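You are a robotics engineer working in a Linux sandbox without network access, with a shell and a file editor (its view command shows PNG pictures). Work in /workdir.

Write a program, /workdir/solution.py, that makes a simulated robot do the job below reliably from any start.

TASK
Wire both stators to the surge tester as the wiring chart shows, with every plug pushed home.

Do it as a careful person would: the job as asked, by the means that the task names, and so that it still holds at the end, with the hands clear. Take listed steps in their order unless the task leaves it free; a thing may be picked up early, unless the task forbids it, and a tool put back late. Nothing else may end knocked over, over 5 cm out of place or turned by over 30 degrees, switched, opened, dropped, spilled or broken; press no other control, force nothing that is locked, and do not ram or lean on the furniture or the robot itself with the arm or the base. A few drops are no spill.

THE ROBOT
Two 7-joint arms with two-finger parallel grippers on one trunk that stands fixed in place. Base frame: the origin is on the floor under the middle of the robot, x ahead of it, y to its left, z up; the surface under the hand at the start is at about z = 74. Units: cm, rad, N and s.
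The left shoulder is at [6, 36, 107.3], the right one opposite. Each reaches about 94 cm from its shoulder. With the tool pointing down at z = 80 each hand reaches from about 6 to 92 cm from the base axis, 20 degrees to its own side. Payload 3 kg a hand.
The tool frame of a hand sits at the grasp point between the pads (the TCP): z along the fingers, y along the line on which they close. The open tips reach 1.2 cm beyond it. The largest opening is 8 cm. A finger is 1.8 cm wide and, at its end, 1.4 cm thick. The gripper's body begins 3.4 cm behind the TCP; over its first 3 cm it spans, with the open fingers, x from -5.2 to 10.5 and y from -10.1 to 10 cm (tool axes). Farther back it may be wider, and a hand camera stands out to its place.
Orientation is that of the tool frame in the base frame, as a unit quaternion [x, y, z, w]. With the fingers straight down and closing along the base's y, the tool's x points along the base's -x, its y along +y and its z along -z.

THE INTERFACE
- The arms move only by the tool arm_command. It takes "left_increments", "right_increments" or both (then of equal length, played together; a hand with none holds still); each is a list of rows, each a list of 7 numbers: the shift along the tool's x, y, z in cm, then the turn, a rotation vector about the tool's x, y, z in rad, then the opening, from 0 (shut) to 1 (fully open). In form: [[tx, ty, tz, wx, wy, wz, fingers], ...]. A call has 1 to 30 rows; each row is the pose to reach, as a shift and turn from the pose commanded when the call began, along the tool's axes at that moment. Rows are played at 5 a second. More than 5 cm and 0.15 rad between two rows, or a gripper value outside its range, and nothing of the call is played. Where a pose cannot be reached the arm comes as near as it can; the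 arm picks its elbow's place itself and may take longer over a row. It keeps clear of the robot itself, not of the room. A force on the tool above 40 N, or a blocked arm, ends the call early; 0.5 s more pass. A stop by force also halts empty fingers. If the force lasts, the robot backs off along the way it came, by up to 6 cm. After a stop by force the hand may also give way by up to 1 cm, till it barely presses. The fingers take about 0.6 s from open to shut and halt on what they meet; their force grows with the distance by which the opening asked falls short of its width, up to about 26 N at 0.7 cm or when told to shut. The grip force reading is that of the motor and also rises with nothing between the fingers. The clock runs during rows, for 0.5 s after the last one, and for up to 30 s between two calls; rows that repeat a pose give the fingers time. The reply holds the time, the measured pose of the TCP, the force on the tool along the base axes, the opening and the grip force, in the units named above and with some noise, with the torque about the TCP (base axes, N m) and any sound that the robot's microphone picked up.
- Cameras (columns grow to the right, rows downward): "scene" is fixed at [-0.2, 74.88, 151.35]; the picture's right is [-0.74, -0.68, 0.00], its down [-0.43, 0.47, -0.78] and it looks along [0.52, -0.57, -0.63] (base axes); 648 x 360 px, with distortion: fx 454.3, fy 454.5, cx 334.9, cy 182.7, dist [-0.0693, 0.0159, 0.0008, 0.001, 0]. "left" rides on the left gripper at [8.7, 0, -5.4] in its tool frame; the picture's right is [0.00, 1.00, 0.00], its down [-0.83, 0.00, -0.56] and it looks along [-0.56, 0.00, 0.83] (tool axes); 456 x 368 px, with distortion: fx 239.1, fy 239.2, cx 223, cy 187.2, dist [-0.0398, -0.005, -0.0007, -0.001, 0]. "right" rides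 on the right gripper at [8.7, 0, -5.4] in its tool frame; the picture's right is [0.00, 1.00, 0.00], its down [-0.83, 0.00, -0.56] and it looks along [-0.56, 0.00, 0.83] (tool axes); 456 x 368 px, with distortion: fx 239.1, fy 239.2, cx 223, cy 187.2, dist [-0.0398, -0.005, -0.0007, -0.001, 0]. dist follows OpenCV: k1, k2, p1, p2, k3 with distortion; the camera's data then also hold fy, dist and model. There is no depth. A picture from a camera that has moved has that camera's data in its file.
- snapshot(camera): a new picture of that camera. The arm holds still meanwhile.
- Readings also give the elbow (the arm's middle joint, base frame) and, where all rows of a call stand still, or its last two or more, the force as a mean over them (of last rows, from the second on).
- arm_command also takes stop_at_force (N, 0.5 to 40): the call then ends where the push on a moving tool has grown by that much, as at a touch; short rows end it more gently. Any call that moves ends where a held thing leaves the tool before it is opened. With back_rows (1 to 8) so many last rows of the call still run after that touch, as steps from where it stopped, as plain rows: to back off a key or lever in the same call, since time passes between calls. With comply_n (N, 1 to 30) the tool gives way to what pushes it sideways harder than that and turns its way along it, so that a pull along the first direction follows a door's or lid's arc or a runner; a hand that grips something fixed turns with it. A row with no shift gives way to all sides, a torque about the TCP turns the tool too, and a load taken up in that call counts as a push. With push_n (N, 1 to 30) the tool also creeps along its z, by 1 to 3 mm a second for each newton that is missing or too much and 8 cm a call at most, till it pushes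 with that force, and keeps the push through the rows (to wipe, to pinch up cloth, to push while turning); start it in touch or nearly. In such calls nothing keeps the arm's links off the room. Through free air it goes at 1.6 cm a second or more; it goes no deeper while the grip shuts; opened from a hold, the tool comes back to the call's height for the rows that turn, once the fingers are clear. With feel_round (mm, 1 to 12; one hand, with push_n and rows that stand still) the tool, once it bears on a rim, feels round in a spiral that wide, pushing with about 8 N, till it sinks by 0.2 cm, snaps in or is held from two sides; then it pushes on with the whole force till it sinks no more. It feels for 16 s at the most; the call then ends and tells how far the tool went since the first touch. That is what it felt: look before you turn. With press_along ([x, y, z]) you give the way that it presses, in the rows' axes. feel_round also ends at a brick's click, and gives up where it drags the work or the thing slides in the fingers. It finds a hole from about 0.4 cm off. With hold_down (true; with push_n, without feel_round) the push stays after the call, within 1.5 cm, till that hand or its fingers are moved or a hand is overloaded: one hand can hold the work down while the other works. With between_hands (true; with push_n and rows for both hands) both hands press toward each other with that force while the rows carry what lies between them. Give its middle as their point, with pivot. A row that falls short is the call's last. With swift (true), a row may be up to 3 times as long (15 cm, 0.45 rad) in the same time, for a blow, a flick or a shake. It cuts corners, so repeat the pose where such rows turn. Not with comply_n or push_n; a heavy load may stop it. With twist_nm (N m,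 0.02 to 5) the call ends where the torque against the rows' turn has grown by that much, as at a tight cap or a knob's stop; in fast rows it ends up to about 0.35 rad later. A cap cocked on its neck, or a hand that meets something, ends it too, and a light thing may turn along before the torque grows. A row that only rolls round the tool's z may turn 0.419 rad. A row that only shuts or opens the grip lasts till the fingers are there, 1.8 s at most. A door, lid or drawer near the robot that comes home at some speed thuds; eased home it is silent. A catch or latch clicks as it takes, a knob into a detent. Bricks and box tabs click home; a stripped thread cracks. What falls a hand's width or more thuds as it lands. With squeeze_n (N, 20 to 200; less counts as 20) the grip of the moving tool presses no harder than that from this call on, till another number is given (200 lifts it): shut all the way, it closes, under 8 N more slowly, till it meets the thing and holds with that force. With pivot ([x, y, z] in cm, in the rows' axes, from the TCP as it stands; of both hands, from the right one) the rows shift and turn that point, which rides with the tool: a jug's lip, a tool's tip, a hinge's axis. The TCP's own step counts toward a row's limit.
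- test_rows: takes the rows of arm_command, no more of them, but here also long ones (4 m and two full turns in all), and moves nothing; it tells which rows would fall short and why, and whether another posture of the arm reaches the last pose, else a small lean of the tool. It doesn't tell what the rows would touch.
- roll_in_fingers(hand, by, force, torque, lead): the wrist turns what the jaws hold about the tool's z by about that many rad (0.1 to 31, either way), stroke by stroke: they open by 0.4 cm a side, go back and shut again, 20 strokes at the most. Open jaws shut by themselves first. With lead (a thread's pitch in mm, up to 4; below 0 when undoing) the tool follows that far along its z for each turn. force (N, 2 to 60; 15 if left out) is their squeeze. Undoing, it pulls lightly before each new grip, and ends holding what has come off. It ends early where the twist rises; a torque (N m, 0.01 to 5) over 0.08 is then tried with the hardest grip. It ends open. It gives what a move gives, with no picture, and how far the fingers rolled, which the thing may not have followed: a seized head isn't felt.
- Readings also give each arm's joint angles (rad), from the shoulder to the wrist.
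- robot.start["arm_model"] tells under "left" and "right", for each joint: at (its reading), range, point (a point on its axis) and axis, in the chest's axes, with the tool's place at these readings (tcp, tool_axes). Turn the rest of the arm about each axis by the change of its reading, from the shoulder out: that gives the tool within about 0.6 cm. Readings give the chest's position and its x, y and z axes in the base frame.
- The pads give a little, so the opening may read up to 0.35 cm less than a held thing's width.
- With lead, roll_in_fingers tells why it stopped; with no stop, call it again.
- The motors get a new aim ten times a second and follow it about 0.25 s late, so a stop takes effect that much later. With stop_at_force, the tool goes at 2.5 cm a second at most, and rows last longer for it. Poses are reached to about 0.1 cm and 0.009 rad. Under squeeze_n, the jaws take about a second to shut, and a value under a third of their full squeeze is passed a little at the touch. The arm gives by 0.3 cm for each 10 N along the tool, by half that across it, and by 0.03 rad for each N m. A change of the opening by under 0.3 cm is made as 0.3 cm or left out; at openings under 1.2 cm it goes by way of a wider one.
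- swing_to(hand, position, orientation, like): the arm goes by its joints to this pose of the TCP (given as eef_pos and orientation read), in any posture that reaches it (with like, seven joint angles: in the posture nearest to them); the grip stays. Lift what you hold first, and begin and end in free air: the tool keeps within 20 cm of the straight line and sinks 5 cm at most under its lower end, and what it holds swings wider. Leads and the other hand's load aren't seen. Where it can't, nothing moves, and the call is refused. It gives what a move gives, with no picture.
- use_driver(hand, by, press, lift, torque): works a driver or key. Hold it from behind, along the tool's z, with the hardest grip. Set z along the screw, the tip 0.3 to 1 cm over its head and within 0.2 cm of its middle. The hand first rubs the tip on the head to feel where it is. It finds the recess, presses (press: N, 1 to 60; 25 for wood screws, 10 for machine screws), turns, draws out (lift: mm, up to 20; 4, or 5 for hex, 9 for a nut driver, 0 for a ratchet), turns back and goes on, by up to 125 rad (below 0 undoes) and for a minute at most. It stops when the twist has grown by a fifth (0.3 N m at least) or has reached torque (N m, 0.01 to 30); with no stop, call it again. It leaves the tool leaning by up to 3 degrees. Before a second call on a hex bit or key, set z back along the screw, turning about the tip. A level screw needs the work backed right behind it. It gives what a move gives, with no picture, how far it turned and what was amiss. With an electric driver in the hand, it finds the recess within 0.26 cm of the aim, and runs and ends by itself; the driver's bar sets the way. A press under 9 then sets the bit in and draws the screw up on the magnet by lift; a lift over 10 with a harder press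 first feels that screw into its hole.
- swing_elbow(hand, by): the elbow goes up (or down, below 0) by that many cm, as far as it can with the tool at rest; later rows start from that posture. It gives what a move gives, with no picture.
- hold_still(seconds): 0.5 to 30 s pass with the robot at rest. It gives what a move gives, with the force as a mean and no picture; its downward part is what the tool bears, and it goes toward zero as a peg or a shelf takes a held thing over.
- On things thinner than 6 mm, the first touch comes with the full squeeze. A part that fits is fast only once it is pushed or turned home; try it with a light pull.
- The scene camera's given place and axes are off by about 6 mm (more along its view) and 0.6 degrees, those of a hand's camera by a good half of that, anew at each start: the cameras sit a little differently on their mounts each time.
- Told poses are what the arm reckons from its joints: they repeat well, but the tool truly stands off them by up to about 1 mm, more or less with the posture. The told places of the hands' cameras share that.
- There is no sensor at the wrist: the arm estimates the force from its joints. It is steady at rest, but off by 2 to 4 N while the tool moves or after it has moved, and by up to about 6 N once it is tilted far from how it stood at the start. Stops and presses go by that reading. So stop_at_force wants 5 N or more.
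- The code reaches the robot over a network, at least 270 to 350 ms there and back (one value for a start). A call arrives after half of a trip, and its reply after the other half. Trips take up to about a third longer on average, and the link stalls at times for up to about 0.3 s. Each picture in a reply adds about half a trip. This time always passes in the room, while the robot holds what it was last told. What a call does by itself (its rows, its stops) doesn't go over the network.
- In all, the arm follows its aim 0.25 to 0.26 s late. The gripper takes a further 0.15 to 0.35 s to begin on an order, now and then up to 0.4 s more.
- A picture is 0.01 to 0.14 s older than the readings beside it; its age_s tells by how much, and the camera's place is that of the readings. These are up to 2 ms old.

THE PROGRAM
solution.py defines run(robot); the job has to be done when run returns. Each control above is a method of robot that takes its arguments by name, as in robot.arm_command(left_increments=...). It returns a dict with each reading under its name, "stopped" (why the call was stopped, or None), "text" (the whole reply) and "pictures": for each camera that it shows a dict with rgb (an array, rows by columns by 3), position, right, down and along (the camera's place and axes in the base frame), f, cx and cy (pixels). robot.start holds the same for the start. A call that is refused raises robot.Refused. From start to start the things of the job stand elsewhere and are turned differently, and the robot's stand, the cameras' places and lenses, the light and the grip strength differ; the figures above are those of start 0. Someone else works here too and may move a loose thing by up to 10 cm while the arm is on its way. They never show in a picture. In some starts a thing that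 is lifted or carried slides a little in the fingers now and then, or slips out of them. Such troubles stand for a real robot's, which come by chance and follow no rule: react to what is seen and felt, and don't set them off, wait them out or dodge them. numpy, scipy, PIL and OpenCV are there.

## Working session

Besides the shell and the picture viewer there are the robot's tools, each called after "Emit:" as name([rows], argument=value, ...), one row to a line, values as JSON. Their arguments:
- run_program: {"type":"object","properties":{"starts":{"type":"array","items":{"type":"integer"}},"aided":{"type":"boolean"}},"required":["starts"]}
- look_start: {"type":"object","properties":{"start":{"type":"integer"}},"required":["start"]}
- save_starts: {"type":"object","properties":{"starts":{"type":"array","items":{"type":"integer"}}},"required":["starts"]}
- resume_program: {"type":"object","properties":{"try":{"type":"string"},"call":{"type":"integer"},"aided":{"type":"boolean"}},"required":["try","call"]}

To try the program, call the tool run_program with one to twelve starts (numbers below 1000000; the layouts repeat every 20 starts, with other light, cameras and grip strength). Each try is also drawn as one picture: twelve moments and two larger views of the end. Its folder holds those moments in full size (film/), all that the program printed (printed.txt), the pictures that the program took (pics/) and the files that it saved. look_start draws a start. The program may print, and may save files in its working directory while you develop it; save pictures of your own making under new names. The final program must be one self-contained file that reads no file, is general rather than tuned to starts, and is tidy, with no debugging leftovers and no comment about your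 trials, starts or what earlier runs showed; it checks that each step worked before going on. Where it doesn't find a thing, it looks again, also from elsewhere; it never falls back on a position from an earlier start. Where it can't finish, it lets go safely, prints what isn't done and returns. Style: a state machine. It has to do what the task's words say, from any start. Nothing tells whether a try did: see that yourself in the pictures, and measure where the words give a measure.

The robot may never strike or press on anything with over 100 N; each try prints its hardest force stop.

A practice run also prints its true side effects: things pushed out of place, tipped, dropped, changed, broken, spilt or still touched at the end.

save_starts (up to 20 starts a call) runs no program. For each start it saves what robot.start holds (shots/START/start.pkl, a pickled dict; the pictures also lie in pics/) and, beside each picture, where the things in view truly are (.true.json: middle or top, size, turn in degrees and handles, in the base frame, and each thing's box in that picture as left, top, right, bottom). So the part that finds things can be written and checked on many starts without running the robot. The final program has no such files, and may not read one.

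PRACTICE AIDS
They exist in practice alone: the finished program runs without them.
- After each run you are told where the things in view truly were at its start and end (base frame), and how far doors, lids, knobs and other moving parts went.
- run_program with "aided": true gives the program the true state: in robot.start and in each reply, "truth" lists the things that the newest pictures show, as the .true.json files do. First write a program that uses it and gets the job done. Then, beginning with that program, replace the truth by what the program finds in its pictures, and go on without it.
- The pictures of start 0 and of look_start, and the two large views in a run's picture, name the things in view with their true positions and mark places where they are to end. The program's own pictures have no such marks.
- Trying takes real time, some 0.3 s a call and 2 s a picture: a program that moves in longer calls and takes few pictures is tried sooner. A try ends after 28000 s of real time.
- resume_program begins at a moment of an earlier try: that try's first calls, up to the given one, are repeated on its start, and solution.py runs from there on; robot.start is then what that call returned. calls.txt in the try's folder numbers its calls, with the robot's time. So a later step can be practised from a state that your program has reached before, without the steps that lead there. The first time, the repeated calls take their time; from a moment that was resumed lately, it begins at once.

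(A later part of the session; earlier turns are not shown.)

```bash
cd /workdir; ls; ls dev dev/parts runs | head -120; wc -l dev/parts/*.py
```

```text
dev
pics
runs
shots
solution.py
start0
dev:
base.py
build.py
cam.py
charts20.pkl
debug.py
exp1.py
exp2.py
exp3.py
exp4.py
kin.py
lib.py
mont.py
parts
rows20.pkl

dev/parts:
10_head.py
20_camera.py
30_sockets.py
35_chart.py
40_plugs.py
50_grasps.py
60_arms.py
70_job.py

runs:
002_start0
003_start0
004_start0
005_start0
005_start1
005_start10
005_start11
005_start2
005_start3
005_start4
005_start5
005_start6
005_start7
005_start8
005_start9
006_start0
007_start0
008_start0
009_start0
010_start0
011_start0
011_start3
011_start5
011_start9
   45 dev/parts/10_head.py
   59 dev/parts/20_camera.py
   88 dev/parts/30_sockets.py
   80 dev/parts/35_chart.py
  217 dev/parts/40_plugs.py
  103 dev/parts/50_grasps.py
  103 dev/parts/60_arms.py
  388 dev/parts/70_job.py
 1083 total
```

```bash
cd /workdir; cat dev/parts/10_head.py dev/parts/20_camera.py dev/parts/60_arms.py
```

```text
"""Wire two stators to the surge tester as the wiring chart shows."""
import cv2
import numpy as np
from scipy import ndimage
from scipy.optimize import least_squares
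from scipy.spatial.transform import Rotation

UP = np.array([0.0, 0.0, 1.0])
HANDS = ("left", "right")
SIDE = {"left": 1, "right": -1}
OTHER = {"left": "right", "right": "left"}
COLOURS = ("red", "yellow", "blue", "green")

TABLE_Z = 74.0
# Sockets from left to right: their names, their places along the row and the row's height over the table.
SOCKETS = {"tester": tuple("12345678"), "fixture": ("AU", "AV", "AW", "AE", "BU", "BV", "BW", "BE")}
ALONG_ROW = {"tester": 3.8 * (3.5 - np.arange(8)),
             "fixture": np.array([13.9, 10.1, 6.3, 2.5, -2.5, -6.3, -10.1, -13.9])}
ROW_HEIGHT = {"tester": 5.0, "fixture": 6.0}
RING_RADII = {"tester": (0.47, 0.85), "fixture": (0.46, 0.9)}


def unit(v):
    v = np.asarray(v, float)
    return v / np.linalg.norm(v)


def turn(vector):
    return Rotation.from_rotvec(vector).as_matrix()


def heading(angle):
    return np.array([np.cos(angle), np.sin(angle), 0.0])


def pointing(yaw, lean=0.0):
    """Tool axes with the fingers down. The camera looks toward the heading yaw and is raised by lean (degrees)."""
    return Rotation.from_euler("ZY", [yaw, lean], degrees=True).as_matrix() @ np.diag([-1.0, 1.0, -1.0])


def axes_along(z, x):
    """Axes with the given z, and with their x as near as can be to the given one."""
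    z = unit(z)
    x = unit(np.asarray(x, float) - z * (z @ x))
    return np.column_stack([x, np.cross(z, x), z])


# ---------------------------------------------------------------- cameras

class View:
    """A picture with its camera. mount_error is the camera's shift and turn on its mount, in its own axes."""

    def __init__(self, picture, hand=None, mount_error=np.zeros(6)):
        self.hand = hand
        self.rgb = np.asarray(picture["rgb"], np.float32)
        u, _, vt = np.linalg.svd(np.column_stack([picture["right"], picture["down"], picture["along"]]))
        self.told = np.array(picture["position"], float), u @ vt
        self.focal = np.array([picture["f"], picture.get("fy", picture["f"])])
        self.centre = np.array([picture["cx"], picture["cy"]])
        self.dist = np.array(picture.get("dist", np.zeros(5)), float)
        self.correct(mount_error)

    def correct(self, mount_error):
        position, axes = self.told
        self.position, self.axes = position + axes @ mount_error[:3], axes @ turn(mount_error[3:])

    def project(self, points):
        """Pixels of points in the base frame; points out of the field of view go far outside the picture."""
        local = (np.asarray(points, float) - self.position) @ self.axes
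        depth = np.maximum(local[..., 2], 1e-3)
        x, y = local[..., 0] / depth, local[..., 1] / depth
        r2 = np.minimum(x * x + y * y, 2.5)
        k1, k2, p1, p2, k3 = self.dist
        gain = 1 + r2 * (k1 + r2 * (k2 + r2 * k3))
        u = x * gain + 2 * p1 * x * y + p2 * (r2 + 2 * x * x)
        v = y * gain + p1 * (r2 + 2 * y * y) + 2 * p2 * x * y
        return np.clip(np.stack([u, v], -1) * self.focal + self.centre, -5000, 5000)

    def ray(self, pixels):
        pixels = np.asarray(pixels, float)
        matrix = np.array([[self.focal[0], 0, self.centre[0]], [0, self.focal[1], self.centre[1]], [0, 0, 1]])
        flat = cv2.undistortPoints(pixels.reshape(-1, 1, 2), matrix, self.dist).reshape(-1, 2)
        rays = np.c_[flat, np.ones(len(flat))] @ self.axes.T
        return (rays / np.linalg.norm(rays, axis=1)[:, None]).reshape(pixels.shape[:-1] + (3,))

    def at_height(self, pixels, z):
        rays = self.ray(pixels)
        return self.position + rays * ((z - self.position[2]) / rays[..., 2])[..., None]

    def sees(self, points, margin=3):
        pixels = self.project(points)
        return np.all((pixels > margin) & (pixels < np.array(self.rgb.shape[1::-1]) - 1 - margin), axis=-1)

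    def sample(self, points, image=None):
        """The picture's values at a two-dimensional array of points."""
        pixels = self.project(points).astype(np.float32)
        return cv2.remap(self.rgb if image is None else image, pixels[..., 0], pixels[..., 1], cv2.INTER_LINEAR)


def level_grid(centre, half_x, half_y, step):
    """Points of a level rectangle, indexed by x, then y."""
    nx, ny = int(round(half_x / step)), int(round(half_y / step))
    x, y = np.meshgrid(np.arange(-nx, nx + 1) * step, np.arange(-ny, ny + 1) * step, indexing="ij")
    return np.asarray(centre, float) + np.stack([x, y, np.zeros_like(x)], -1)


# ---------------------------------------------------------------- arms

def split_yaw(hand, axes):
    """The tool's yaw, counted so that it doesn't pass the end of the wrist's range, and the rest of its turn."""
    yaw = np.arctan2(-axes[0, 1], axes[1, 1])
    middle = -SIDE[hand] * np.radians(55)
    yaw = middle + (yaw - middle + np.pi) % (2 * np.pi) - np.pi
    return yaw, turn(-yaw * UP) @ axes


def between(hand, start, end, part):
    """The pose that lies this part of the way from one pose to another."""
    (yaw0, rest0), (yaw1, rest1) = split_yaw(hand, start[1]), split_yaw(hand, end[1])
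    if angle_between(start[1], end[1]) < 1.75 and abs(yaw1 - yaw0) < np.pi:
        yaw0, rest0, yaw1, rest1 = 0, start[1], 0, end[1]
    rest = rest0 @ turn(part * Rotation.from_matrix(rest0.T @ rest1).as_rotvec())
    return start[0] + part * (end[0] - start[0]), turn((yaw0 + part * (yaw1 - yaw0)) * UP) @ rest


def angle_between(axes, other):
    return Rotation.from_matrix(axes.T @ other).magnitude()


class Interrupted(Exception):
    """A move ended early: the hand met something, or what it held has left it."""


class Arms:
    """Both arms and their cameras."""

    def __init__(self, robot):
        self.robot, self.reading = robot, robot.start
        self.opening = {hand: robot.start[f"{hand}_gripper_width"] for hand in HANDS}
        self.mount_error = {hand: np.zeros(6) for hand in HANDS}

    def pose(self, hand):
        return (np.array(self.reading[f"{hand}_eef_pos"]),
                Rotation.from_quat(self.reading[f"{hand}_orientation"]).as_matrix())

    def force(self, hand):
        return np.array(self.reading[f"{hand}_contact_force"])

    def width(self, hand):
        return self.reading[f"{hand}_gripper_width"]

    def look(self, hand):
        return View(self.robot.snapshot(camera=hand)["pictures"][hand], hand, self.mount_error[hand])

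    def row(self, hand, pose):
        position, axes = self.pose(hand)
        return [*((pose[0] - position) @ axes), *Rotation.from_matrix(axes.T @ pose[1]).as_rotvec(),
                float(np.clip(self.opening[hand] / 8, 0, 1))]

    def move(self, step=4.5, **paths):
        """Lead one hand or both through lists of poses, leg by leg in step."""
        last, track = {hand: self.pose(hand) for hand in paths}, []
        for leg in range(max(map(len, paths.values()))):
            goal = {hand: path[min(leg, len(path) - 1)] for hand, path in paths.items()}
            count = max(self.rows_needed(hand, last[hand], goal[hand], step) for hand in paths)
            track += [{hand: between(hand, last[hand], goal[hand], (k + 1) / count) for hand in paths}
                      for k in range(count)]
            last = goal
        while track:
            rows = {hand: np.array([self.row(hand, poses[hand]) for poses in track[:30]]) for hand in paths}
            steps = np.array([np.diff(r[:, :6], axis=0, prepend=0) for r in rows.values()])
            if self.too_long(steps[:, 0]).any():
                track.insert(0, {hand: between(hand, self.pose(hand), track[0][hand], 0.5) for hand in paths})
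                continue
            count = int(np.argmax(np.r_[self.too_long(steps).any(0), True]))
            self.play(**{hand: r[:count] for hand, r in rows.items()})
            track = track[count:]

    @staticmethod
    def too_long(steps):
        return (np.linalg.norm(steps[..., :3], axis=-1) > 4.9) | (np.linalg.norm(steps[..., 3:], axis=-1) > 0.148)

    @staticmethod
    def rows_needed(hand, start, end, step):
        turning = angle_between(start[1], between(hand, start, end, 0.1)[1]) * 10
        return max(1, int(np.ceil(max(np.linalg.norm(end[0] - start[0]) / step, turning / 0.12))))

    def play(self, **rows):
        self.reading = self.robot.arm_command(**{f"{hand}_increments": np.asarray(r).tolist() for hand, r in rows.items()})
        if self.reading["stopped"]:
            raise Interrupted(self.reading["stopped"])

    def shift(self, hand, by, step=0.3):
        """Move a hand's aim by a short way in the base frame, whatever presses on the hand."""
        count = max(1, int(np.ceil(np.linalg.norm(by) / step)))
        local = by @ self.pose(hand)[1]
        self.play(**{hand: [[*(local * (k + 1) / count), 0, 0, 0, self.opening[hand] / 8] for k in range(count)]})

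    def grip(self, hand, opening):
        self.opening[hand] = opening
        self.shift(hand, np.zeros(3))

    def wait(self, seconds):
        self.reading = self.robot.hold_still(seconds=seconds)

    def heard(self, sound):
        return sound in self.reading["text"].partition("heard:")[2]
```

```bash
cd /workdir; cat dev/parts/70_job.py
```

```text
# ---------------------------------------------------------------- the job

LEAN = 26
UPRIGHT = pointing(180, LEAN)
# Where a hand holds a plug for plugging in, in the tool's axes.
HELD = Plug([-0.1, 0, 1.0], UPRIGHT.T @ axes_along(-UP, heading(0)))
HAND_OVER = np.array([58.0, 0.0, 100.3])
LEAD_DROP = 39.0


class GiveUp(Exception):
    """The job can't go on."""


def plugging_pose(held, tip):
    """The tool's pose that stands a held plug upright with its tip at a place."""
    axes = turn(np.cross(UPRIGHT @ held.axis, -UP)) @ UPRIGHT
    return tip - axes @ held.tip, axes


class Job:
    """The state machine: each state is a method that returns the next one."""

    def __init__(self, robot):
        self.arms = Arms(robot)
        self.rows, self.white = {}, {}
        self.chart, self.to_do = None, []
        self.filled = {}
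        self.link, self.grasp = None, None
        self.held = {}
        self.failures = 0

    def run(self, state):
        while state:
            try:
                state = state()
            except Interrupted as reason:
                self.note_failure(reason)
                state = self.take_stock

    def note_failure(self, reason):
        self.failures += 1
        if self.failures > 8:
            raise GiveUp(str(reason))

    # ------------------------------------------------------------ what is known

    @property
    def colour(self):
        return self.link[2]

    @property
    def ends(self):
        return [("tester", self.link[0]), ("fixture", self.link[1])]

    def socket(self, hand, end):
        return socket_places(end[0], self.rows[hand][end[0]])[end[1]]

    def beside(self, hand, offset):
        """A place counted from the middle of the tester's row, with y toward the hand's own side."""
        return np.r_[self.rows[hand]["tester"][:2], 0] + np.multiply(offset, (1, SIDE[hand], 1))

    def over_leads(self, hand):
        return self.beside(hand, (-6, 24, 100)), pointing(-90 * SIDE[hand], 28)

    def obstacles(self, hand):
        return Obstacles(self.rows[hand], self.chart, self.filled)

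    def holds(self, hand):
        return self.arms.opening[hand] == 0 and self.arms.width(hand) > 0.15

    def share(self, view):
        return colour_share(view.rgb, self.white[view.hand], self.colour)

    # ------------------------------------------------------------ getting to know the bench

    def survey(self):
        for hand in HANDS:
            self.arms.opening[hand] = 8
            self.arms.move(**{OTHER[hand]: [(np.array([46, -42 * SIDE[hand], 112]), pointing(90 * SIDE[hand], 28))]})
            self.measure_rows(hand)
        return self.study_chart

    def measure_rows(self, hand):
        """Find both rows of sockets with a hand's camera, and from several sides learn how the camera sits."""
        side = SIDE[hand]
        for place in ((52, -3, 104), (60, -10, 104), (46, 8, 106), (64, 10, 108), (46, -16, 106)):
            self.arms.move(**{hand: [(np.array(place, float), pointing(-170 * side, 30))]})
            view = self.arms.look(hand)
            found = {row: search_row(view, row) for row in SOCKETS}
            if min(fit for _, fit in found.values()) > 0.74:
                break
        else:
            raise GiveUp("the sockets were not found")
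        rows = {row: pose for row, (pose, _) in found.items()}
        middle, sightings = (rows["tester"][:3] + rows["fixture"][:3]) / 2 * (1, 1, 0), []
        stations = [None, ((-5, 7, 89), 180, 30), ((-5, -7, 89), 180, 30), ((-3, 0, 95), 135, 52), ((0, 3, 94), 80, 10),
                    ((0, 0, 93), 25, 10)]
        for station in stations:
            if station:
                offset, yaw, lean = station
                self.arms.move(**{hand: [(middle + np.multiply(offset, (1, side, 1)), pointing(-yaw * side, lean))]})
                view = self.arms.look(hand)
            sightings += [(view, row, find_rings(view, row, rows[row], 1.1)) for row in SOCKETS]
            self.arms.mount_error[hand], rows, misfit = calibrate(sightings, rows)
        if misfit > 0.6 or sum(len(rings) for _, _, rings in sightings) < 30:
            raise GiveUp("the sockets could not be measured")
        self.rows[hand], self.white[hand] = rows, white_level(sightings[0][0], rows["tester"])
        self.arms.move(**{hand: [(middle + (0, 8 * side, 104), pointing(-60 * side, 20))]})

    def study_chart(self):
        for offset, lean in (((-2, 33, 106), 68), ((0, 27, 104), 76), ((-6, 38, 112), 60), ((0, -25, 112), 60)):
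            self.arms.move(left=[(self.beside("left", offset), pointing(180, lean))], right=[self.over_leads("right")])
            view = self.arms.look("left")
            self.chart, fit = find_chart(view, self.white["left"])
            wiring = fit > 0.45 and read_chart(view, self.white["left"], self.chart)
            if wiring:
                self.to_do = wiring
                return self.choose_lead
        raise GiveUp("the chart could not be read")

    # ------------------------------------------------------------ taking a lead from the table

    def take_stock(self):
        """Choose the next step by what the hands still hold."""
        self.held = {hand: plug for hand, plug in self.held.items() if self.holds(hand)}
        if self.grasp and not self.holds(self.grasp.hand):
            self.grasp = None
        holding = len(self.held) + bool(self.grasp)
        if self.link and any(end in self.filled for end in self.ends):
            return self.plug_in if holding else self.unplug
        if holding == 2:
            return self.hand_over if self.grasp else self.bring_down
        return self.hang_up if holding else self.choose_lead

    def lying_plugs(self, view, colour, centre, half):
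        obstacles = self.obstacles(view.hand)
        return [plug for plug in find_lying(view, self.white[view.hand], colour, centre, half)
                if not obstacles.hides(plug.middle, view)]

    def best_grasp(self, view, colour, plugs):
        grasps = [plan_grasp(view.hand, view, self.white[view.hand], colour, plug, self.obstacles(view.hand)) for plug in plugs]
        return min(filter(None, grasps), key=lambda grasp: grasp.cost, default=None)

    def choose_lead(self):
        if not self.to_do:
            return self.inspect
        self.arms.opening = {hand: 0.5 for hand in HANDS}
        self.arms.move(**{hand: [self.over_leads(hand)] for hand in HANDS})
        views = [self.arms.look(hand) for hand in HANDS]
        options = []
        for view in views:
            for colour in {link[2] for link in self.to_do}:
                rank, link = next((k, link) for k, link in enumerate(self.to_do) if link[2] == colour)
                plugs = self.lying_plugs(view, colour, view.at_height(view.centre, TABLE_Z), 32)
                plain = unbroken(view, self.white[view.hand], colour, *plugs[:2]) if len(plugs) > 1 else 0.0
                grasp = self.best_grasp(view, colour, plugs)
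                if grasp:
                    options.append((rank + 0.3 * grasp.cost + 40 * max(0.15 - plain, 0), link, grasp))
        if not options:
            raise GiveUp("no lead was found")
        _, self.link, grasp = min(options, key=lambda option: option[0])
        return lambda: self.pick_up(grasp)

    def pick_up(self, grasp):
        hand = grasp.hand
        self.arms.opening[hand] = grasp.opening
        position, axes = grasp.pose
        self.arms.move(**{hand: [(np.r_[position[:2], 94], axes), (position + 6 * UP, axes)]})
        view = self.arms.look(hand)
        grasp = self.best_grasp(view, self.colour, self.lying_plugs(view, self.colour, grasp.plug.middle, 4))
        if grasp:
            position, axes = grasp.pose
            self.arms.opening[hand] = grasp.opening
            self.arms.move(step=2, **{hand: [(position + 5 * UP, axes), (position + UP, axes)]})
            self.arms.move(step=0.5, **{hand: [grasp.pose]})
            self.arms.grip(hand, 0)
            if self.holds(hand):
                self.grasp = grasp
                return self.hang_up
            self.arms.grip(hand, grasp.opening)
        self.note_failure("a lead could not be picked up")
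        self.arms.move(**{hand: [(np.r_[position[:2], 94], axes)]})
        return self.choose_lead

    # ------------------------------------------------------------ getting both plugs upright into the hands

    @staticmethod
    def watching(hand, place):
        return place + (-13, 3 * SIDE[hand], 3), pointing(180, 60)

    def hang_up(self):
        """Raise the held end of the lead until the other plug hangs free in front of the other hand."""
        holder = self.grasp.hand if self.grasp else next(iter(self.held))
        taker, side = OTHER[holder], SIDE[holder]
        position, axes = self.arms.pose(holder)
        self.arms.opening[taker] = 7
        if self.grasp:
            top = HAND_OVER + (0, 2 * side, LEAD_DROP - self.grasp.back)
            outward = np.r_[min(position[0], 70), position[1], 0] + 4 * axes[:, 0] * (1, 1, 0)
            path = [(top, pointing(-90 * side, -80))]
            if position[2] < 110:
                path[:0] = [(position + 8 * UP, axes), (outward + 102 * UP, axes), (outward + 122 * UP, pointing(-90 * side, -40))]
            near = HAND_OVER + (0, side, 0)
        else:
            path = [(np.r_[position[:2], max(position[2], 112)], axes), (HAND_OVER + (-5, 4 * side, 33), UPRIGHT)]
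            near = HAND_OVER + (-3, 0, 3)
        waiting = HAND_OVER + (-15, -22 * side, 9), pointing(160 * side, 45)
        self.arms.move(step=3.2, **{holder: path, taker: [waiting]})
        return lambda: self.take_hanging(taker, near)

    def watch(self, hand, near):
        """The hanging plug, once it has stopped swinging. None if it doesn't show."""
        for place in (near, near + (-4, 0, 8), near + (4, -8 * SIDE[hand], 0), near + (-4, 8 * SIDE[hand], -3)):
            self.arms.move(**{hand: [self.watching(hand, place)]})
            last, missed = None, 0
            for _ in range(14):
                plug = find_hanging(self.arms.look(hand), self.white[hand], self.colour, place, 12)
                if plug and last and np.linalg.norm(plug.middle - last.middle) < 0.5:
                    return plug
                missed += plug is None
                if missed > 1 and not last:
                    break
                if plug and last:
                    self.arms.wait(2)
                    plug = None
                last = plug
            if not self.holds(OTHER[hand]):
                break
        return None

    def take_hanging(self, hand, near):
        side = SIDE[hand]
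        plug = self.watch(hand, near)
        if plug is None:
            raise Interrupted("the hanging plug was not seen")
        level = turn(np.cross(plug.axis, -UP)) @ plug.axes
        roll = (np.degrees(np.arctan2(level[1, 0], level[0, 0])) + 45) % 90 - 45
        frame = turn(np.cross(-UP, plug.axis)) @ turn(np.radians(roll) * UP)
        axes = frame @ UPRIGHT

        def at(offset):
            return plug.middle - axes @ HELD.middle + frame @ np.multiply(offset, (1, side, 1)), axes

        self.arms.move(step=3, **{hand: [at((-9, 5, 1)), at((-3, 5, 0)), at((-2.5, 1.2, 0)), at((0, 1, 0))]})
        for _ in range(3):
            view = self.arms.look(hand)
            seen = find_hanging(view, self.white[hand], self.colour, plug.middle, 5, plug.axes)
            if seen is None:
                break
            error = (seen.middle - plug.middle) @ frame * (1, 1, 0.5)
            plug = Plug(plug.middle + frame @ error, plug.axes)
            if abs(error[0]) < 0.25 and abs(error[1]) < 1.5:
                break
            self.arms.move(step=1.5, **{hand: [at((0, 1, 0))]})
        self.arms.grip(hand, 0)
        held = self.holds(hand) and self.measure_held(self.arms.look(hand), HELD)
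        if held and abs(held.middle[0] - HELD.middle[0]) < 0.9 and 0 < held.middle[2] < 1.9:
            self.held[hand] = held
            return self.take_stock
        self.note_failure("the hanging plug could not be gripped")
        self.arms.grip(hand, 7)
        self.arms.move(step=3, **{hand: [at((-3, 1.5, 0)), at((-3, 5, 0)), at((-9, 5, 1))]})
        return lambda: self.take_hanging(hand, plug.middle)

    def measure_held(self, view, guess):
        """The plug between a hand's fingers, in the tool's axes. None if it doesn't show."""
        pose, share = self.arms.pose(view.hand), self.share(view)
        fits = []
        for slide in (0, -0.6, 0.6):
            axis = guess.axis * (1, 0, 1)
            start = Plug(guess.middle * (1, 0, 1) + slide * axis, axes_along(axis, (1, 0, 0))).carried_by(*pose)
            fits.append(fit_plug([view], [share], start, [0.6, 0.06, 0.6, 0.015, 0.15, 0.15]))
        plug = max(fits, key=lambda fit: fit.support)
        return plug.seen_from(*pose) if plug.support > 0.45 else None

    def hand_over(self):
        """The hand that picked the lead up lowers its end beneath the other hand and lets it hang."""
        giver = self.grasp.hand
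        side = SIDE[giver]

        def at(x, y, z):
            return HAND_OVER + (x, y * side, z)

        rise = self.grasp.back
        start, slanted = self.arms.pose(giver), axes_along([0, -side, -0.5], [1, 0, 0.5])
        self.arms.move(step=3, **{
            OTHER[giver]: [(at(-4, -5, 10), UPRIGHT), (at(-5, -6, 20), UPRIGHT), (at(-5, -5, 28), UPRIGHT), (at(-5, -4, 33), UPRIGHT)],
            giver: [(at(0, 9, 33 - rise), start[1]), (at(0, 12, 25), start[1]),
                    (at(-2, 9, 15 + rise / 2), axes_along([0, -side, -0.3], [1, 0, -1])), (at(-4, 3, 8 + rise), slanted)]})
        self.arms.grip(giver, 4)
        self.grasp = None
        self.arms.move(step=1.5, **{giver: [(at(-8, 10, 9 + rise), slanted)]})
        self.arms.opening[giver] = 7
        return lambda: self.take_hanging(giver, at(-3, 0, 3))

    # ------------------------------------------------------------ plugging in

    def bring_down(self):
        """Bring the two hands, each with its plug, side by side."""
        lower, upper = sorted(HANDS, key=lambda hand: self.arms.pose(hand)[0][2])
        if self.arms.pose(upper)[0][2] > 115:
            self.arms.move(step=3, **{hand: [(HAND_OVER + (-4.5, 8.5 * SIDE[hand], z), UPRIGHT),
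                                             (HAND_OVER + (-4, 11.5 * SIDE[hand], 9), UPRIGHT)]
                                      for hand, z in ((lower, 7), (upper, 23))})
        return self.plug_in

    def plug_in(self):
        free = [end for end in self.ends if end not in self.filled]
        end = free[0]
        if len(free) == 2:
            tester, fixture = (self.socket("left", end) for end in self.ends)
            hand = "left" if tester[1] > fixture[1] else "right"
            other, socket = OTHER[hand], self.socket(hand, end)
            self.arms.move(step=3.5, **{hand: [plugging_pose(self.held[hand], socket + 14 * UP), plugging_pose(self.held[hand], socket + 1.3 * UP)],
                                        other: [plugging_pose(self.held[other], socket + (0, 23 * SIDE[other], 14)),
                                                plugging_pose(self.held[other], socket + (-2, 23 * SIDE[other], 10))]})
        else:
            hand = next(iter(self.held))
            socket = self.socket(hand, end)
            self.arms.move(step=3, **{hand: [plugging_pose(self.held[hand], socket + 10 * UP), plugging_pose(self.held[hand], socket + 1.3 * UP)]})
        if not self.push_home(hand, end):
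            raise GiveUp("a plug would not go in")
        self.filled[end] = self.colour
        self.arms.grip(hand, 2.4)
        del self.held[hand]
        position, axes = self.arms.pose(hand)
        self.arms.move(step=3, **{hand: [(position - 4 * axes[:, 2], axes), (position + (-8, 3 * SIDE[hand], 16), axes),
                                         (position + (-10, 24 * SIDE[hand], 24), axes)]})
        if len(free) == 2:
            return self.take_stock
        self.to_do.remove(self.link)
        self.link, self.failures = None, 0
        return self.choose_lead

    def sight_socket(self, view, end):
        """A socket's place, put right by the empty rings that show around it."""
        row, pose = end[0], self.rows[view.hand][end[0]]
        places = socket_places(row, pose)
        rings = {k: pixel for k, pixel in find_rings(view, row, pose, 0.4, 0.85).items() if (row, k) not in self.filled}
        errors = [view.at_height(pixel, pose[2]) - places[k] for k, pixel in rings.items()]
        return places[end[1]] + (np.median(errors, axis=0) if errors else 0)

    def tip(self, hand):
        return self.held[hand].carried_by(*self.arms.pose(hand)).tip

    def aim(self, hand, place):
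        """Stand the held plug upright with its tip over a place, as nearly as the arm can."""
        for _ in range(3):
            self.arms.move(step=1, **{hand: [plugging_pose(self.held[hand], place)]})
            if np.linalg.norm((self.tip(hand) - place)[:2]) < 0.06:
                break

    def push_home(self, hand, end):
        for miss in ((0, 0), (0.2, 0), (-0.2, 0), (0, 0.2), (0, -0.2)):
            view = self.arms.look(hand)
            self.held[hand] = self.measure_held(view, self.held[hand]) or self.held[hand]
            socket = self.sight_socket(view, end)
            self.aim(hand, socket + (*miss, 0.35))
            aim = depth = socket[2] - self.tip(hand)[2]
            for _ in range(9):
                push = depth + (0.55 if depth > -0.1 else 0.5 - depth) - aim
                self.arms.shift(hand, -max(push, 0.15) * UP)
                aim += max(push, 0.15)
                depth, before = socket[2] - self.tip(hand)[2], depth
                if self.arms.heard("snap"):
                    self.arms.shift(hand, (aim - depth) * UP)
                    return True
                if aim - depth > (0.5 if depth < 0.25 else 0.85) and depth - before < 0.12 or depth > 2.4:
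                    break
            self.arms.shift(hand, (aim + 1.3) * UP, 0.6)
        return False

    def unplug(self):
        raise GiveUp("a plug was lost")

    def inspect(self):
        return None


def run(robot):
    job = Job(robot)
    try:
        job.run(job.survey)
    except GiveUp as reason:
        print("Not done:", reason)
```

```bash
cd /workdir; cat dev/parts/40_plugs.py dev/parts/50_grasps.py
```

```text
# ---------------------------------------------------------------- plugs

BODY_LENGTH, BODY_WIDTH, CORNER, PIN_LENGTH = 2.88, 1.15, 0.3, 1.86
# Each colour's place in the plane of log(red / green) and log(yellow / blue), with white at the origin.
CHROMA = {"red": (0.85, 0.48), "yellow": (0.14, 1.05), "blue": (-0.38, -0.62), "green": (-0.42, 0.26)}


def colour_share(rgb, white, colour):
    """How much pixels are of a lead's colour: about 1 on the lead, and 0 on greys and on the other colours."""
    level = np.log(rgb * (white.mean() / white) + 4)
    a, b = level[..., 0] - level[..., 1], (level[..., 0] + level[..., 1]) / 2 - level[..., 2]
    size = np.hypot(*CHROMA[colour])
    ca, cb = np.array(CHROMA[colour]) / size
    along, across = a * ca + b * cb, np.abs(a * cb - b * ca)
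    return np.clip((along - 2 * np.maximum(across - 0.05 - 0.15 * along, 0)) / size, 0, 1).astype(np.float32)


def body_corners():
    """Points round both ends of a plug's body. Its middle is the origin, and z runs toward the pin."""
    angles = np.radians(np.arange(4)[:, None] * 90 + np.linspace(0, 90, 7))
    middles = np.radians(np.arange(4)[:, None] * 90 + 45)
    reach = (BODY_WIDTH / 2 - CORNER) * np.sqrt(2)
    ring = np.c_[(reach * np.cos(middles) + CORNER * np.cos(angles)).ravel(),
                 (reach * np.sin(middles) + CORNER * np.sin(angles)).ravel()]
    return np.vstack([np.c_[ring, np.full(len(ring), z)] for z in (-BODY_LENGTH / 2, BODY_LENGTH / 2)])


BODY_CORNERS = body_corners()


class Plug:
    """A plug's pose: the middle of its body, and its axes with z toward the pin."""

    def __init__(self, middle, axes, support=0.0):
        self.middle, self.axes, self.support = np.asarray(middle, float), axes, support

    def at(self, local):
        return self.middle + np.asarray(local, float) @ self.axes.T

    def moved(self, change):
        return Plug(self.at(change[:3]), self.axes @ turn(change[3:]))

    def seen_from(self, position, axes):
        return Plug((self.middle - position) @ axes, axes.T @ self.axes, self.support)

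    def carried_by(self, position, axes):
        return Plug(position + axes @ self.middle, axes @ self.axes, self.support)

    @property
    def axis(self):
        return self.axes[:, 2]

    @property
    def tip(self):
        return self.at([0, 0, BODY_LENGTH / 2 + PIN_LENGTH])


def outline(view, plug, count=90):
    """Points of the body's outline in the plug's axes with their outward normals in the picture, but for pin and cord."""
    pixels = view.project(plug.at(BODY_CORNERS))
    hull = cv2.convexHull(pixels.astype(np.float32), returnPoints=False).ravel()
    loop = np.r_[hull, hull[0]]
    sides = np.diff(pixels[loop], axis=0)
    run = np.r_[0, np.cumsum(np.linalg.norm(sides, axis=1))]
    stations = (np.arange(count) + 0.5) / count * run[-1]
    local = np.column_stack([np.interp(stations, run, BODY_CORNERS[loop, k]) for k in range(3)])
    normals = sides[np.searchsorted(run, stations) - 1] @ np.array([[0, -1], [1, 0]])
    normals /= np.linalg.norm(normals, axis=1)[:, None] + 1e-9
    points = view.project(plug.at(local))
    normals *= np.sign(((points - pixels.mean(0)) * normals).sum(1))[:, None]
    scale = view.focal[0] / np.linalg.norm(plug.middle - view.position)
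    keep = view.sees(plug.at(local), 6)
    for ends, radius in (((-1.5, -3.5), 0.36), ((1.5, 3.3), 0.24)):
        stem = view.project(plug.at([[0, 0, z] for z in np.linspace(*ends, 12)]))
        keep &= np.linalg.norm((points + 1.5 * normals)[:, None] - stem, axis=2).min(1) > radius * scale + 1
    return local[keep], normals[keep]


def find_edges(view, share, points, normals, reach):
    """How far along each normal the plug's colour ends, and whether it plainly does so within reach (pixels)."""
    offsets = np.arange(-reach - 3, reach + 3.1, 0.5)
    across = (points[:, None] + normals[:, None] * offsets[None, :, None]).astype(np.float32)
    shares = cv2.remap(share, across[..., 0], across[..., 1], cv2.INTER_LINEAR)
    rgb = cv2.remap(view.rgb, across[..., 0], across[..., 1], cv2.INTER_LINEAR)
    inner = np.arange(6, len(offsets) - 6)
    drop = sum(shares[:, inner - k] - shares[:, inner + k] for k in (1, 2, 3, 4)) / 4
    best = np.argmax(drop - 0.1 * np.abs(offsets[inner]) / reach, axis=1)
    rows = np.arange(len(points))
    window = rgb[rows[:, None], inner[best][:, None] + np.arange(-6, 7)]
    inside, outside = window[:, :3].mean(1), window[:, -3:].mean(1)
    contrast = inside - outside
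    cover = ((window[:, 2:-2] - outside[:, None]) * contrast[:, None]).sum(2) / ((contrast ** 2).sum(1) + 1)[:, None]
    refined = np.clip(cover, -0.2, 1.2).sum(1) * 0.5 - 2.25
    return offsets[inner[best]] + refined, (drop[rows, best] > 0.25) & (np.abs(refined) < 1.5)


def fit_plug(views, shares, guess, spread, reaches=(8, 5, 3, 2, 2)):
    """Fit a plug's outline to pictures. spread is how far it may be from the guess, along and about its own axes."""
    change = np.zeros(6)
    for reach in reaches:
        plug, marks, tried = guess.moved(change), [], 0
        for view, share in zip(views, shares):
            local, normals = outline(view, plug)
            if len(local) < 10:
                return Plug(guess.middle, guess.axes)
            points = view.project(plug.at(local))
            offsets, plain = find_edges(view, share, points, normals, reach)
            marks.append((view, local[plain], normals[plain], (points + normals * offsets[:, None])[plain]))
            tried += len(local)

        def misfit(trial):
            moved = guess.moved(trial)
            return np.concatenate([((view.project(moved.at(local)) - edges) * normals).sum(1)
                                   for view, local, normals, edges in marks])

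        for _ in range(3):
            errors = misfit(change)
            slopes = np.column_stack([(misfit(change + 1e-4 * d) - errors) / 1e-4 for d in np.eye(6)])
            weights = 1 / (1 + (errors / (0.25 * reach)) ** 2) / 0.7 ** 2
            firmness = np.diag(1 / np.square(spread))
            change = change - np.linalg.solve(slopes.T @ (slopes * weights[:, None]) + firmness,
                                              slopes.T @ (errors * weights) + firmness @ change)
    plug = guess.moved(change)
    plug.support = np.exp(-0.5 * (misfit(change) / 0.6) ** 2).sum() / tried
    return plug


def thick_spots(share, least, most=6):
    """The patches of a colour that are at least so many pixels in radius: middle, radius and lengthwise direction."""
    radius = cv2.distanceTransform((share > 0.45).astype(np.uint8), cv2.DIST_L2, 5)
    spots = []
    while radius.max() >= least and len(spots) < most:
        peak = np.unravel_index(np.argmax(radius), radius.shape)
        labels, _ = ndimage.label(radius > 0.7 * radius[peak])
        core = labels == labels[peak]
        pixels = np.argwhere(core)[:, ::-1]
        spread = pixels - pixels.mean(0)
        spots.append((pixels.mean(0), radius[peak], np.linalg.eigh(spread.T @ spread)[1][:, 1]))
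        radius[cv2.distanceTransform((~core).astype(np.uint8), cv2.DIST_L2, 5) < 1.2 * radius[peak]] = 0
    return spots


def find_hanging(view, white, colour, near, within, axes=None):
    """The plug that hangs pin down within some distance of a place, or None. axes is how it is thought to be turned."""
    share, best = colour_share(view.rgb, white, colour), None
    scale = view.focal[0] / np.linalg.norm(near - view.position)
    for pixel, radius, _ in thick_spots(share, 0.3 * scale):
        ray = view.ray(pixel)
        middle = view.position + ray * view.focal[0] * 0.62 / radius / (ray @ view.axes[:, 2])
        if axes is not None:
            middle = view.position + ray * (near[2] - view.position[2]) / ray[2]
        if np.linalg.norm(middle - near) > within + 3:
            continue
        for guess in [axes_along(-UP, heading(roll)) for roll in (0, np.pi / 4)] if axes is None else [axes]:
            plug = fit_plug([view], [share], Plug(middle, guess), [2, 2, 2, 0.2, 0.2, 0.4], (10, 8, 5, 3, 2, 2))
            if np.linalg.norm(plug.middle - near) < within and plug.support > (best.support if best else 0.5):
                best = plug
    return best


def cord_side(view, share, plug):
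    """How much more of the lead's colour lies behind a plug's body than ahead of it."""
    along, across = np.meshgrid(np.r_[1.7:2.4:0.1, 3.6:4.4:0.2], np.linspace(-0.6, 0.6, 9))
    sideways = unit(np.cross(plug.axis, plug.middle - view.position))
    behind, ahead = (view.sample(plug.middle + sign * along[..., None] * plug.axis + across[..., None] * sideways, share)
                     for sign in (-1, 1))
    return behind.mean() - ahead.mean()


def find_lying(view, white, colour, centre, half):
    """The plugs of a colour that lie flat on the table within a square."""
    step, found = 0.1, []
    share = colour_share(view.rgb, white, colour)
    grid = level_grid([centre[0], centre[1], TABLE_Z + 0.6], half, half, step)
    for pixel, radius, lengthwise in thick_spots(view.sample(grid, share), 0.36 / step, 14):
        if radius * step > 0.95:
            continue
        plug = Plug(grid[0, 0] + step * np.r_[pixel[::-1], 0], axes_along(np.r_[lengthwise[::-1], 0], UP))
        plug = fit_plug([view], [share], plug, [0.1, 1, 1, 0.4, 0.05, 0.1], (5, 3, 2, 2))
        if cord_side(view, share, plug) < 0:
            plug = plug.moved(np.array([0, 0, 0, np.pi, 0, 0]))
        plug = fit_plug([view], [share], plug, [0.1, 1, 1, 0.4, 0.05, 0.1], (3, 2, 2))
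        if plug.support > 0.55 and all(np.linalg.norm(plug.middle - other.middle) > 1 for other in found):
            found.append(plug)
    return found


def unbroken(view, white, colour, plug, other):
    """How plainly the cord between two plugs shows at its faintest place: low where another lead lies over it."""
    step = 0.1
    grid = level_grid([*plug.middle[:2], TABLE_Z + 0.3], 24, 24, step)
    share = view.sample(grid, colour_share(view.rgb, white, colour))
    ends = [tuple(np.clip(np.round((end.middle - grid[0, 0])[:2] / step).astype(int), 0, len(grid) - 1)) for end in (plug, other)]
    for level in np.arange(0.6, 0.04, -0.05):
        labels, _ = ndimage.label(share > level, np.ones((3, 3)))
        if labels[ends[0]] == labels[ends[1]] > 0:
            return level
    return 0.0


def follow_cord(view, share, plug, length):
    """Places along the cord of a lying plug: distance from the body's middle, point and direction toward the plug."""
    point, angle = plug.at([0, 0, -2.5]), np.arctan2(-plug.axis[1], -plug.axis[0])
    places = []
    for back in np.arange(3.0, length, 0.5):
        point[2] = max(TABLE_Z + 0.2, point[2] - 0.05)
        angles = angle + np.radians(np.arange(-24, 25, 4))
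        ways = np.array([heading(a) for a in angles])
        shown = view.sample(point + ways[:, None] * np.linspace(0.5, 1.4, 7)[:, None], share).mean(1)
        if shown.max() < 0.2:
            break
        angle = np.average(angles, weights=np.maximum(shown - 0.7 * shown.max(), 0))
        point = point + 0.5 * heading(angle)
        places.append((back, point.copy(), -heading(angle)))
    return places


# ---------------------------------------------------------------- room for the hands

def box_points(low, high, spacing=1.6):
    """Points on the faces of a box."""
    ticks = [np.linspace(a, b, int(np.ceil((b - a) / spacing)) + 1) for a, b in zip(low, high)]
    points = np.stack(np.meshgrid(*ticks), -1).reshape(-1, 3)
    return points[np.any(np.isclose(points, low) | np.isclose(points, high), axis=1)]


# The hand behind its fingertips, in the tool's axes: knuckles, body, the box on its back, the camera and the wrist.
HAND_POINTS = np.vstack([box_points((-1.1, -4, -3.6), (1.1, 4, -2)), box_points((-2.2, -10.2, -6), (2.2, 10.2, -3.6)),
                         box_points((-3.2, -10.2, -10.5), (3.2, 10.2, -6), 3), box_points((-5.2, -2.1, -8.2), (-2.9, 2.1, -4.2)),
                         box_points((7.5, -1.3, -8), (11, 1.3, -4.5)), box_points((-5, -5, -25), (5, 5, -10.5), 5)])


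def finger_points(opening):
    return np.vstack([box_points((-0.9, y, -2), (0.9, y + 1.4, 1.2)) for y in (opening / 2, -opening / 2 - 1.4)])


class Obstacles:
    """The tester, the fixture with its stators, the plugs in their sockets and the chart, as boxes."""

    SHAPES = {"tester": [((-4, -16, -5), (7.1, 16, 0)), ((7.1, -16, -5), (18.5, 16, 7))],
              "fixture": [((-3.2, -16.5, -6), (2, 16.5, 0)), ((-14.2, -13.2, -6), (-3.2, 13.2, 2.6)),
                          ((-15, -15.5, -6), (2, 15.5, -4.4))]}

    def __init__(self, rows, chart, filled):
        self.boxes = [(rows[row][:3], turn(rows[row][3] * UP), *corners) for row in rows for corners in self.SHAPES[row]]
        self.boxes += [(socket_places(row, rows[row])[k], np.eye(3), (-0.7, -0.7, 0), (0.7, 0.7, 4.5)) for row, k in filled]
        foot, facing = np.r_[chart[:2], TABLE_Z], turn(chart[2] * UP)
        width, height = CHART_SIZE
        self.boxes += [(foot, facing @ turn([0, CHART_LEAN, 0]), (0, -width / 2, 0), (15, width / 2, height))]

    def clearance(self, points):
        """Each point's distance from the nearest box, below 0 inside."""
        gaps = []
        for origin, axes, low, high in self.boxes:
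            local = (points - origin) @ axes
            beyond = np.maximum(low - local, local - high)
            gaps.append(np.linalg.norm(np.maximum(beyond, 0), axis=-1) + np.minimum(beyond.max(-1), 0))
        return np.min(gaps, axis=0)

    def hides(self, point, view):
        return self.clearance(np.linspace(point, view.position, 60)).min() < -0.3


def spare_reach(hand, position, axes):
    """How much farther the arm could stretch with the tool in this pose."""
    flange = position - 20.7 * axes[:, 2] - (6, 36 * SIDE[hand], 107.3)
    along = flange @ axes[:, 2]
    return 71.5 - np.hypot(np.linalg.norm(flange - along * axes[:, 2]) - 8.8, along)


def within_wrist_range(hand, position, yaw):
    bearing = np.degrees(np.arctan2(position[1] - 36 * SIDE[hand], position[0] - 6))
    counted = np.degrees(split_yaw(hand, pointing(yaw))[0])
    return -105 < -SIDE[hand] * (counted - bearing) < 195


class Grasp:
    """A way to take a lying lead, so far back from the middle of a plug's body."""

    def __init__(self, hand, plug, back, pose, opening, cost):
        self.hand, self.plug, self.back, self.pose, self.opening, self.cost = hand, plug, back, pose, opening, cost


def plan_grasp(hand, view, white, colour, plug, obstacles):
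    """The best grasp on a lying plug or on the cord behind it, with the camera on the cord's side. None if there is none."""
    shares = {name: colour_share(view.rgb, white, name) for name in COLOURS}
    leads = np.maximum(np.max(list(shares.values()), axis=0) - 0.25, 0)
    places = [(back, plug.at([0, 0, -back]), plug.axis) for back in (0.3, -0.5, 0.9)]
    places += follow_cord(view, shares[colour], plug, 9)[3::2]
    turns = [(skew, lean, roll) for skew in (0, -12, 12, -24, 24) for lean in (0, -12, 15, -24, 30) for roll in (0, -9, 9)]
    trials = [(0.3 * abs(back - 0.3) ** 0.5 + 1.2 * (back > 2) + (skew / 25) ** 2 + (lean / 30) ** 2 + (roll / 8) ** 2,
               back, point, way, skew, lean, roll) for back, point, way in places for skew, lean, roll in turns]
    best = None
    for cost, back, point, way, skew, lean, roll in sorted(trials, key=lambda trial: trial[0]):
        if best and cost >= best.cost:
            break
        on_cord = back > 2
        yaw = np.degrees(np.arctan2(way[1], way[0])) + skew
        axes = pointing(yaw, lean) @ turn([np.radians(roll), 0, 0])
        opening = (1.3 if on_cord else 2.1) + abs(skew) / 35
        fingers = finger_points(opening) @ axes.T
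        level = axes[:, 2] * [1, 1, 0]
        position = np.r_[(point - 0.7 * level)[:2], TABLE_Z - fingers[:, 2].min() + (0.0 if on_cord else 0.15)]
        if (on_cord and roll) or not within_wrist_range(hand, position, yaw):
            continue
        if min(spare_reach(hand, position + lift * UP, axes) for lift in (0, 6)) < 0:
            continue
        body = position + HAND_POINTS @ axes.T
        room = min(obstacles.clearance(np.vstack([body, position + fingers])).min(), body[:, 2].min() - TABLE_Z - 1)
        if room < 0.2:
            continue
        along, across = np.meshgrid(np.linspace(-1.1, 1.1, 9), np.linspace(opening / 2 - 0.1, opening / 2 + 1.5, 8))
        crowding = max(view.sample(point + along[..., None] * heading(np.radians(yaw))
                                   + side * across[..., None] * heading(np.radians(yaw + 90)), leads).mean() for side in (1, -1))
        cost += 4 * max(1.5 - room, 0) + 35 * crowding
        if not best or cost < best.cost:
            best = Grasp(hand, plug, back, (position, axes), opening, cost)
    return best
```

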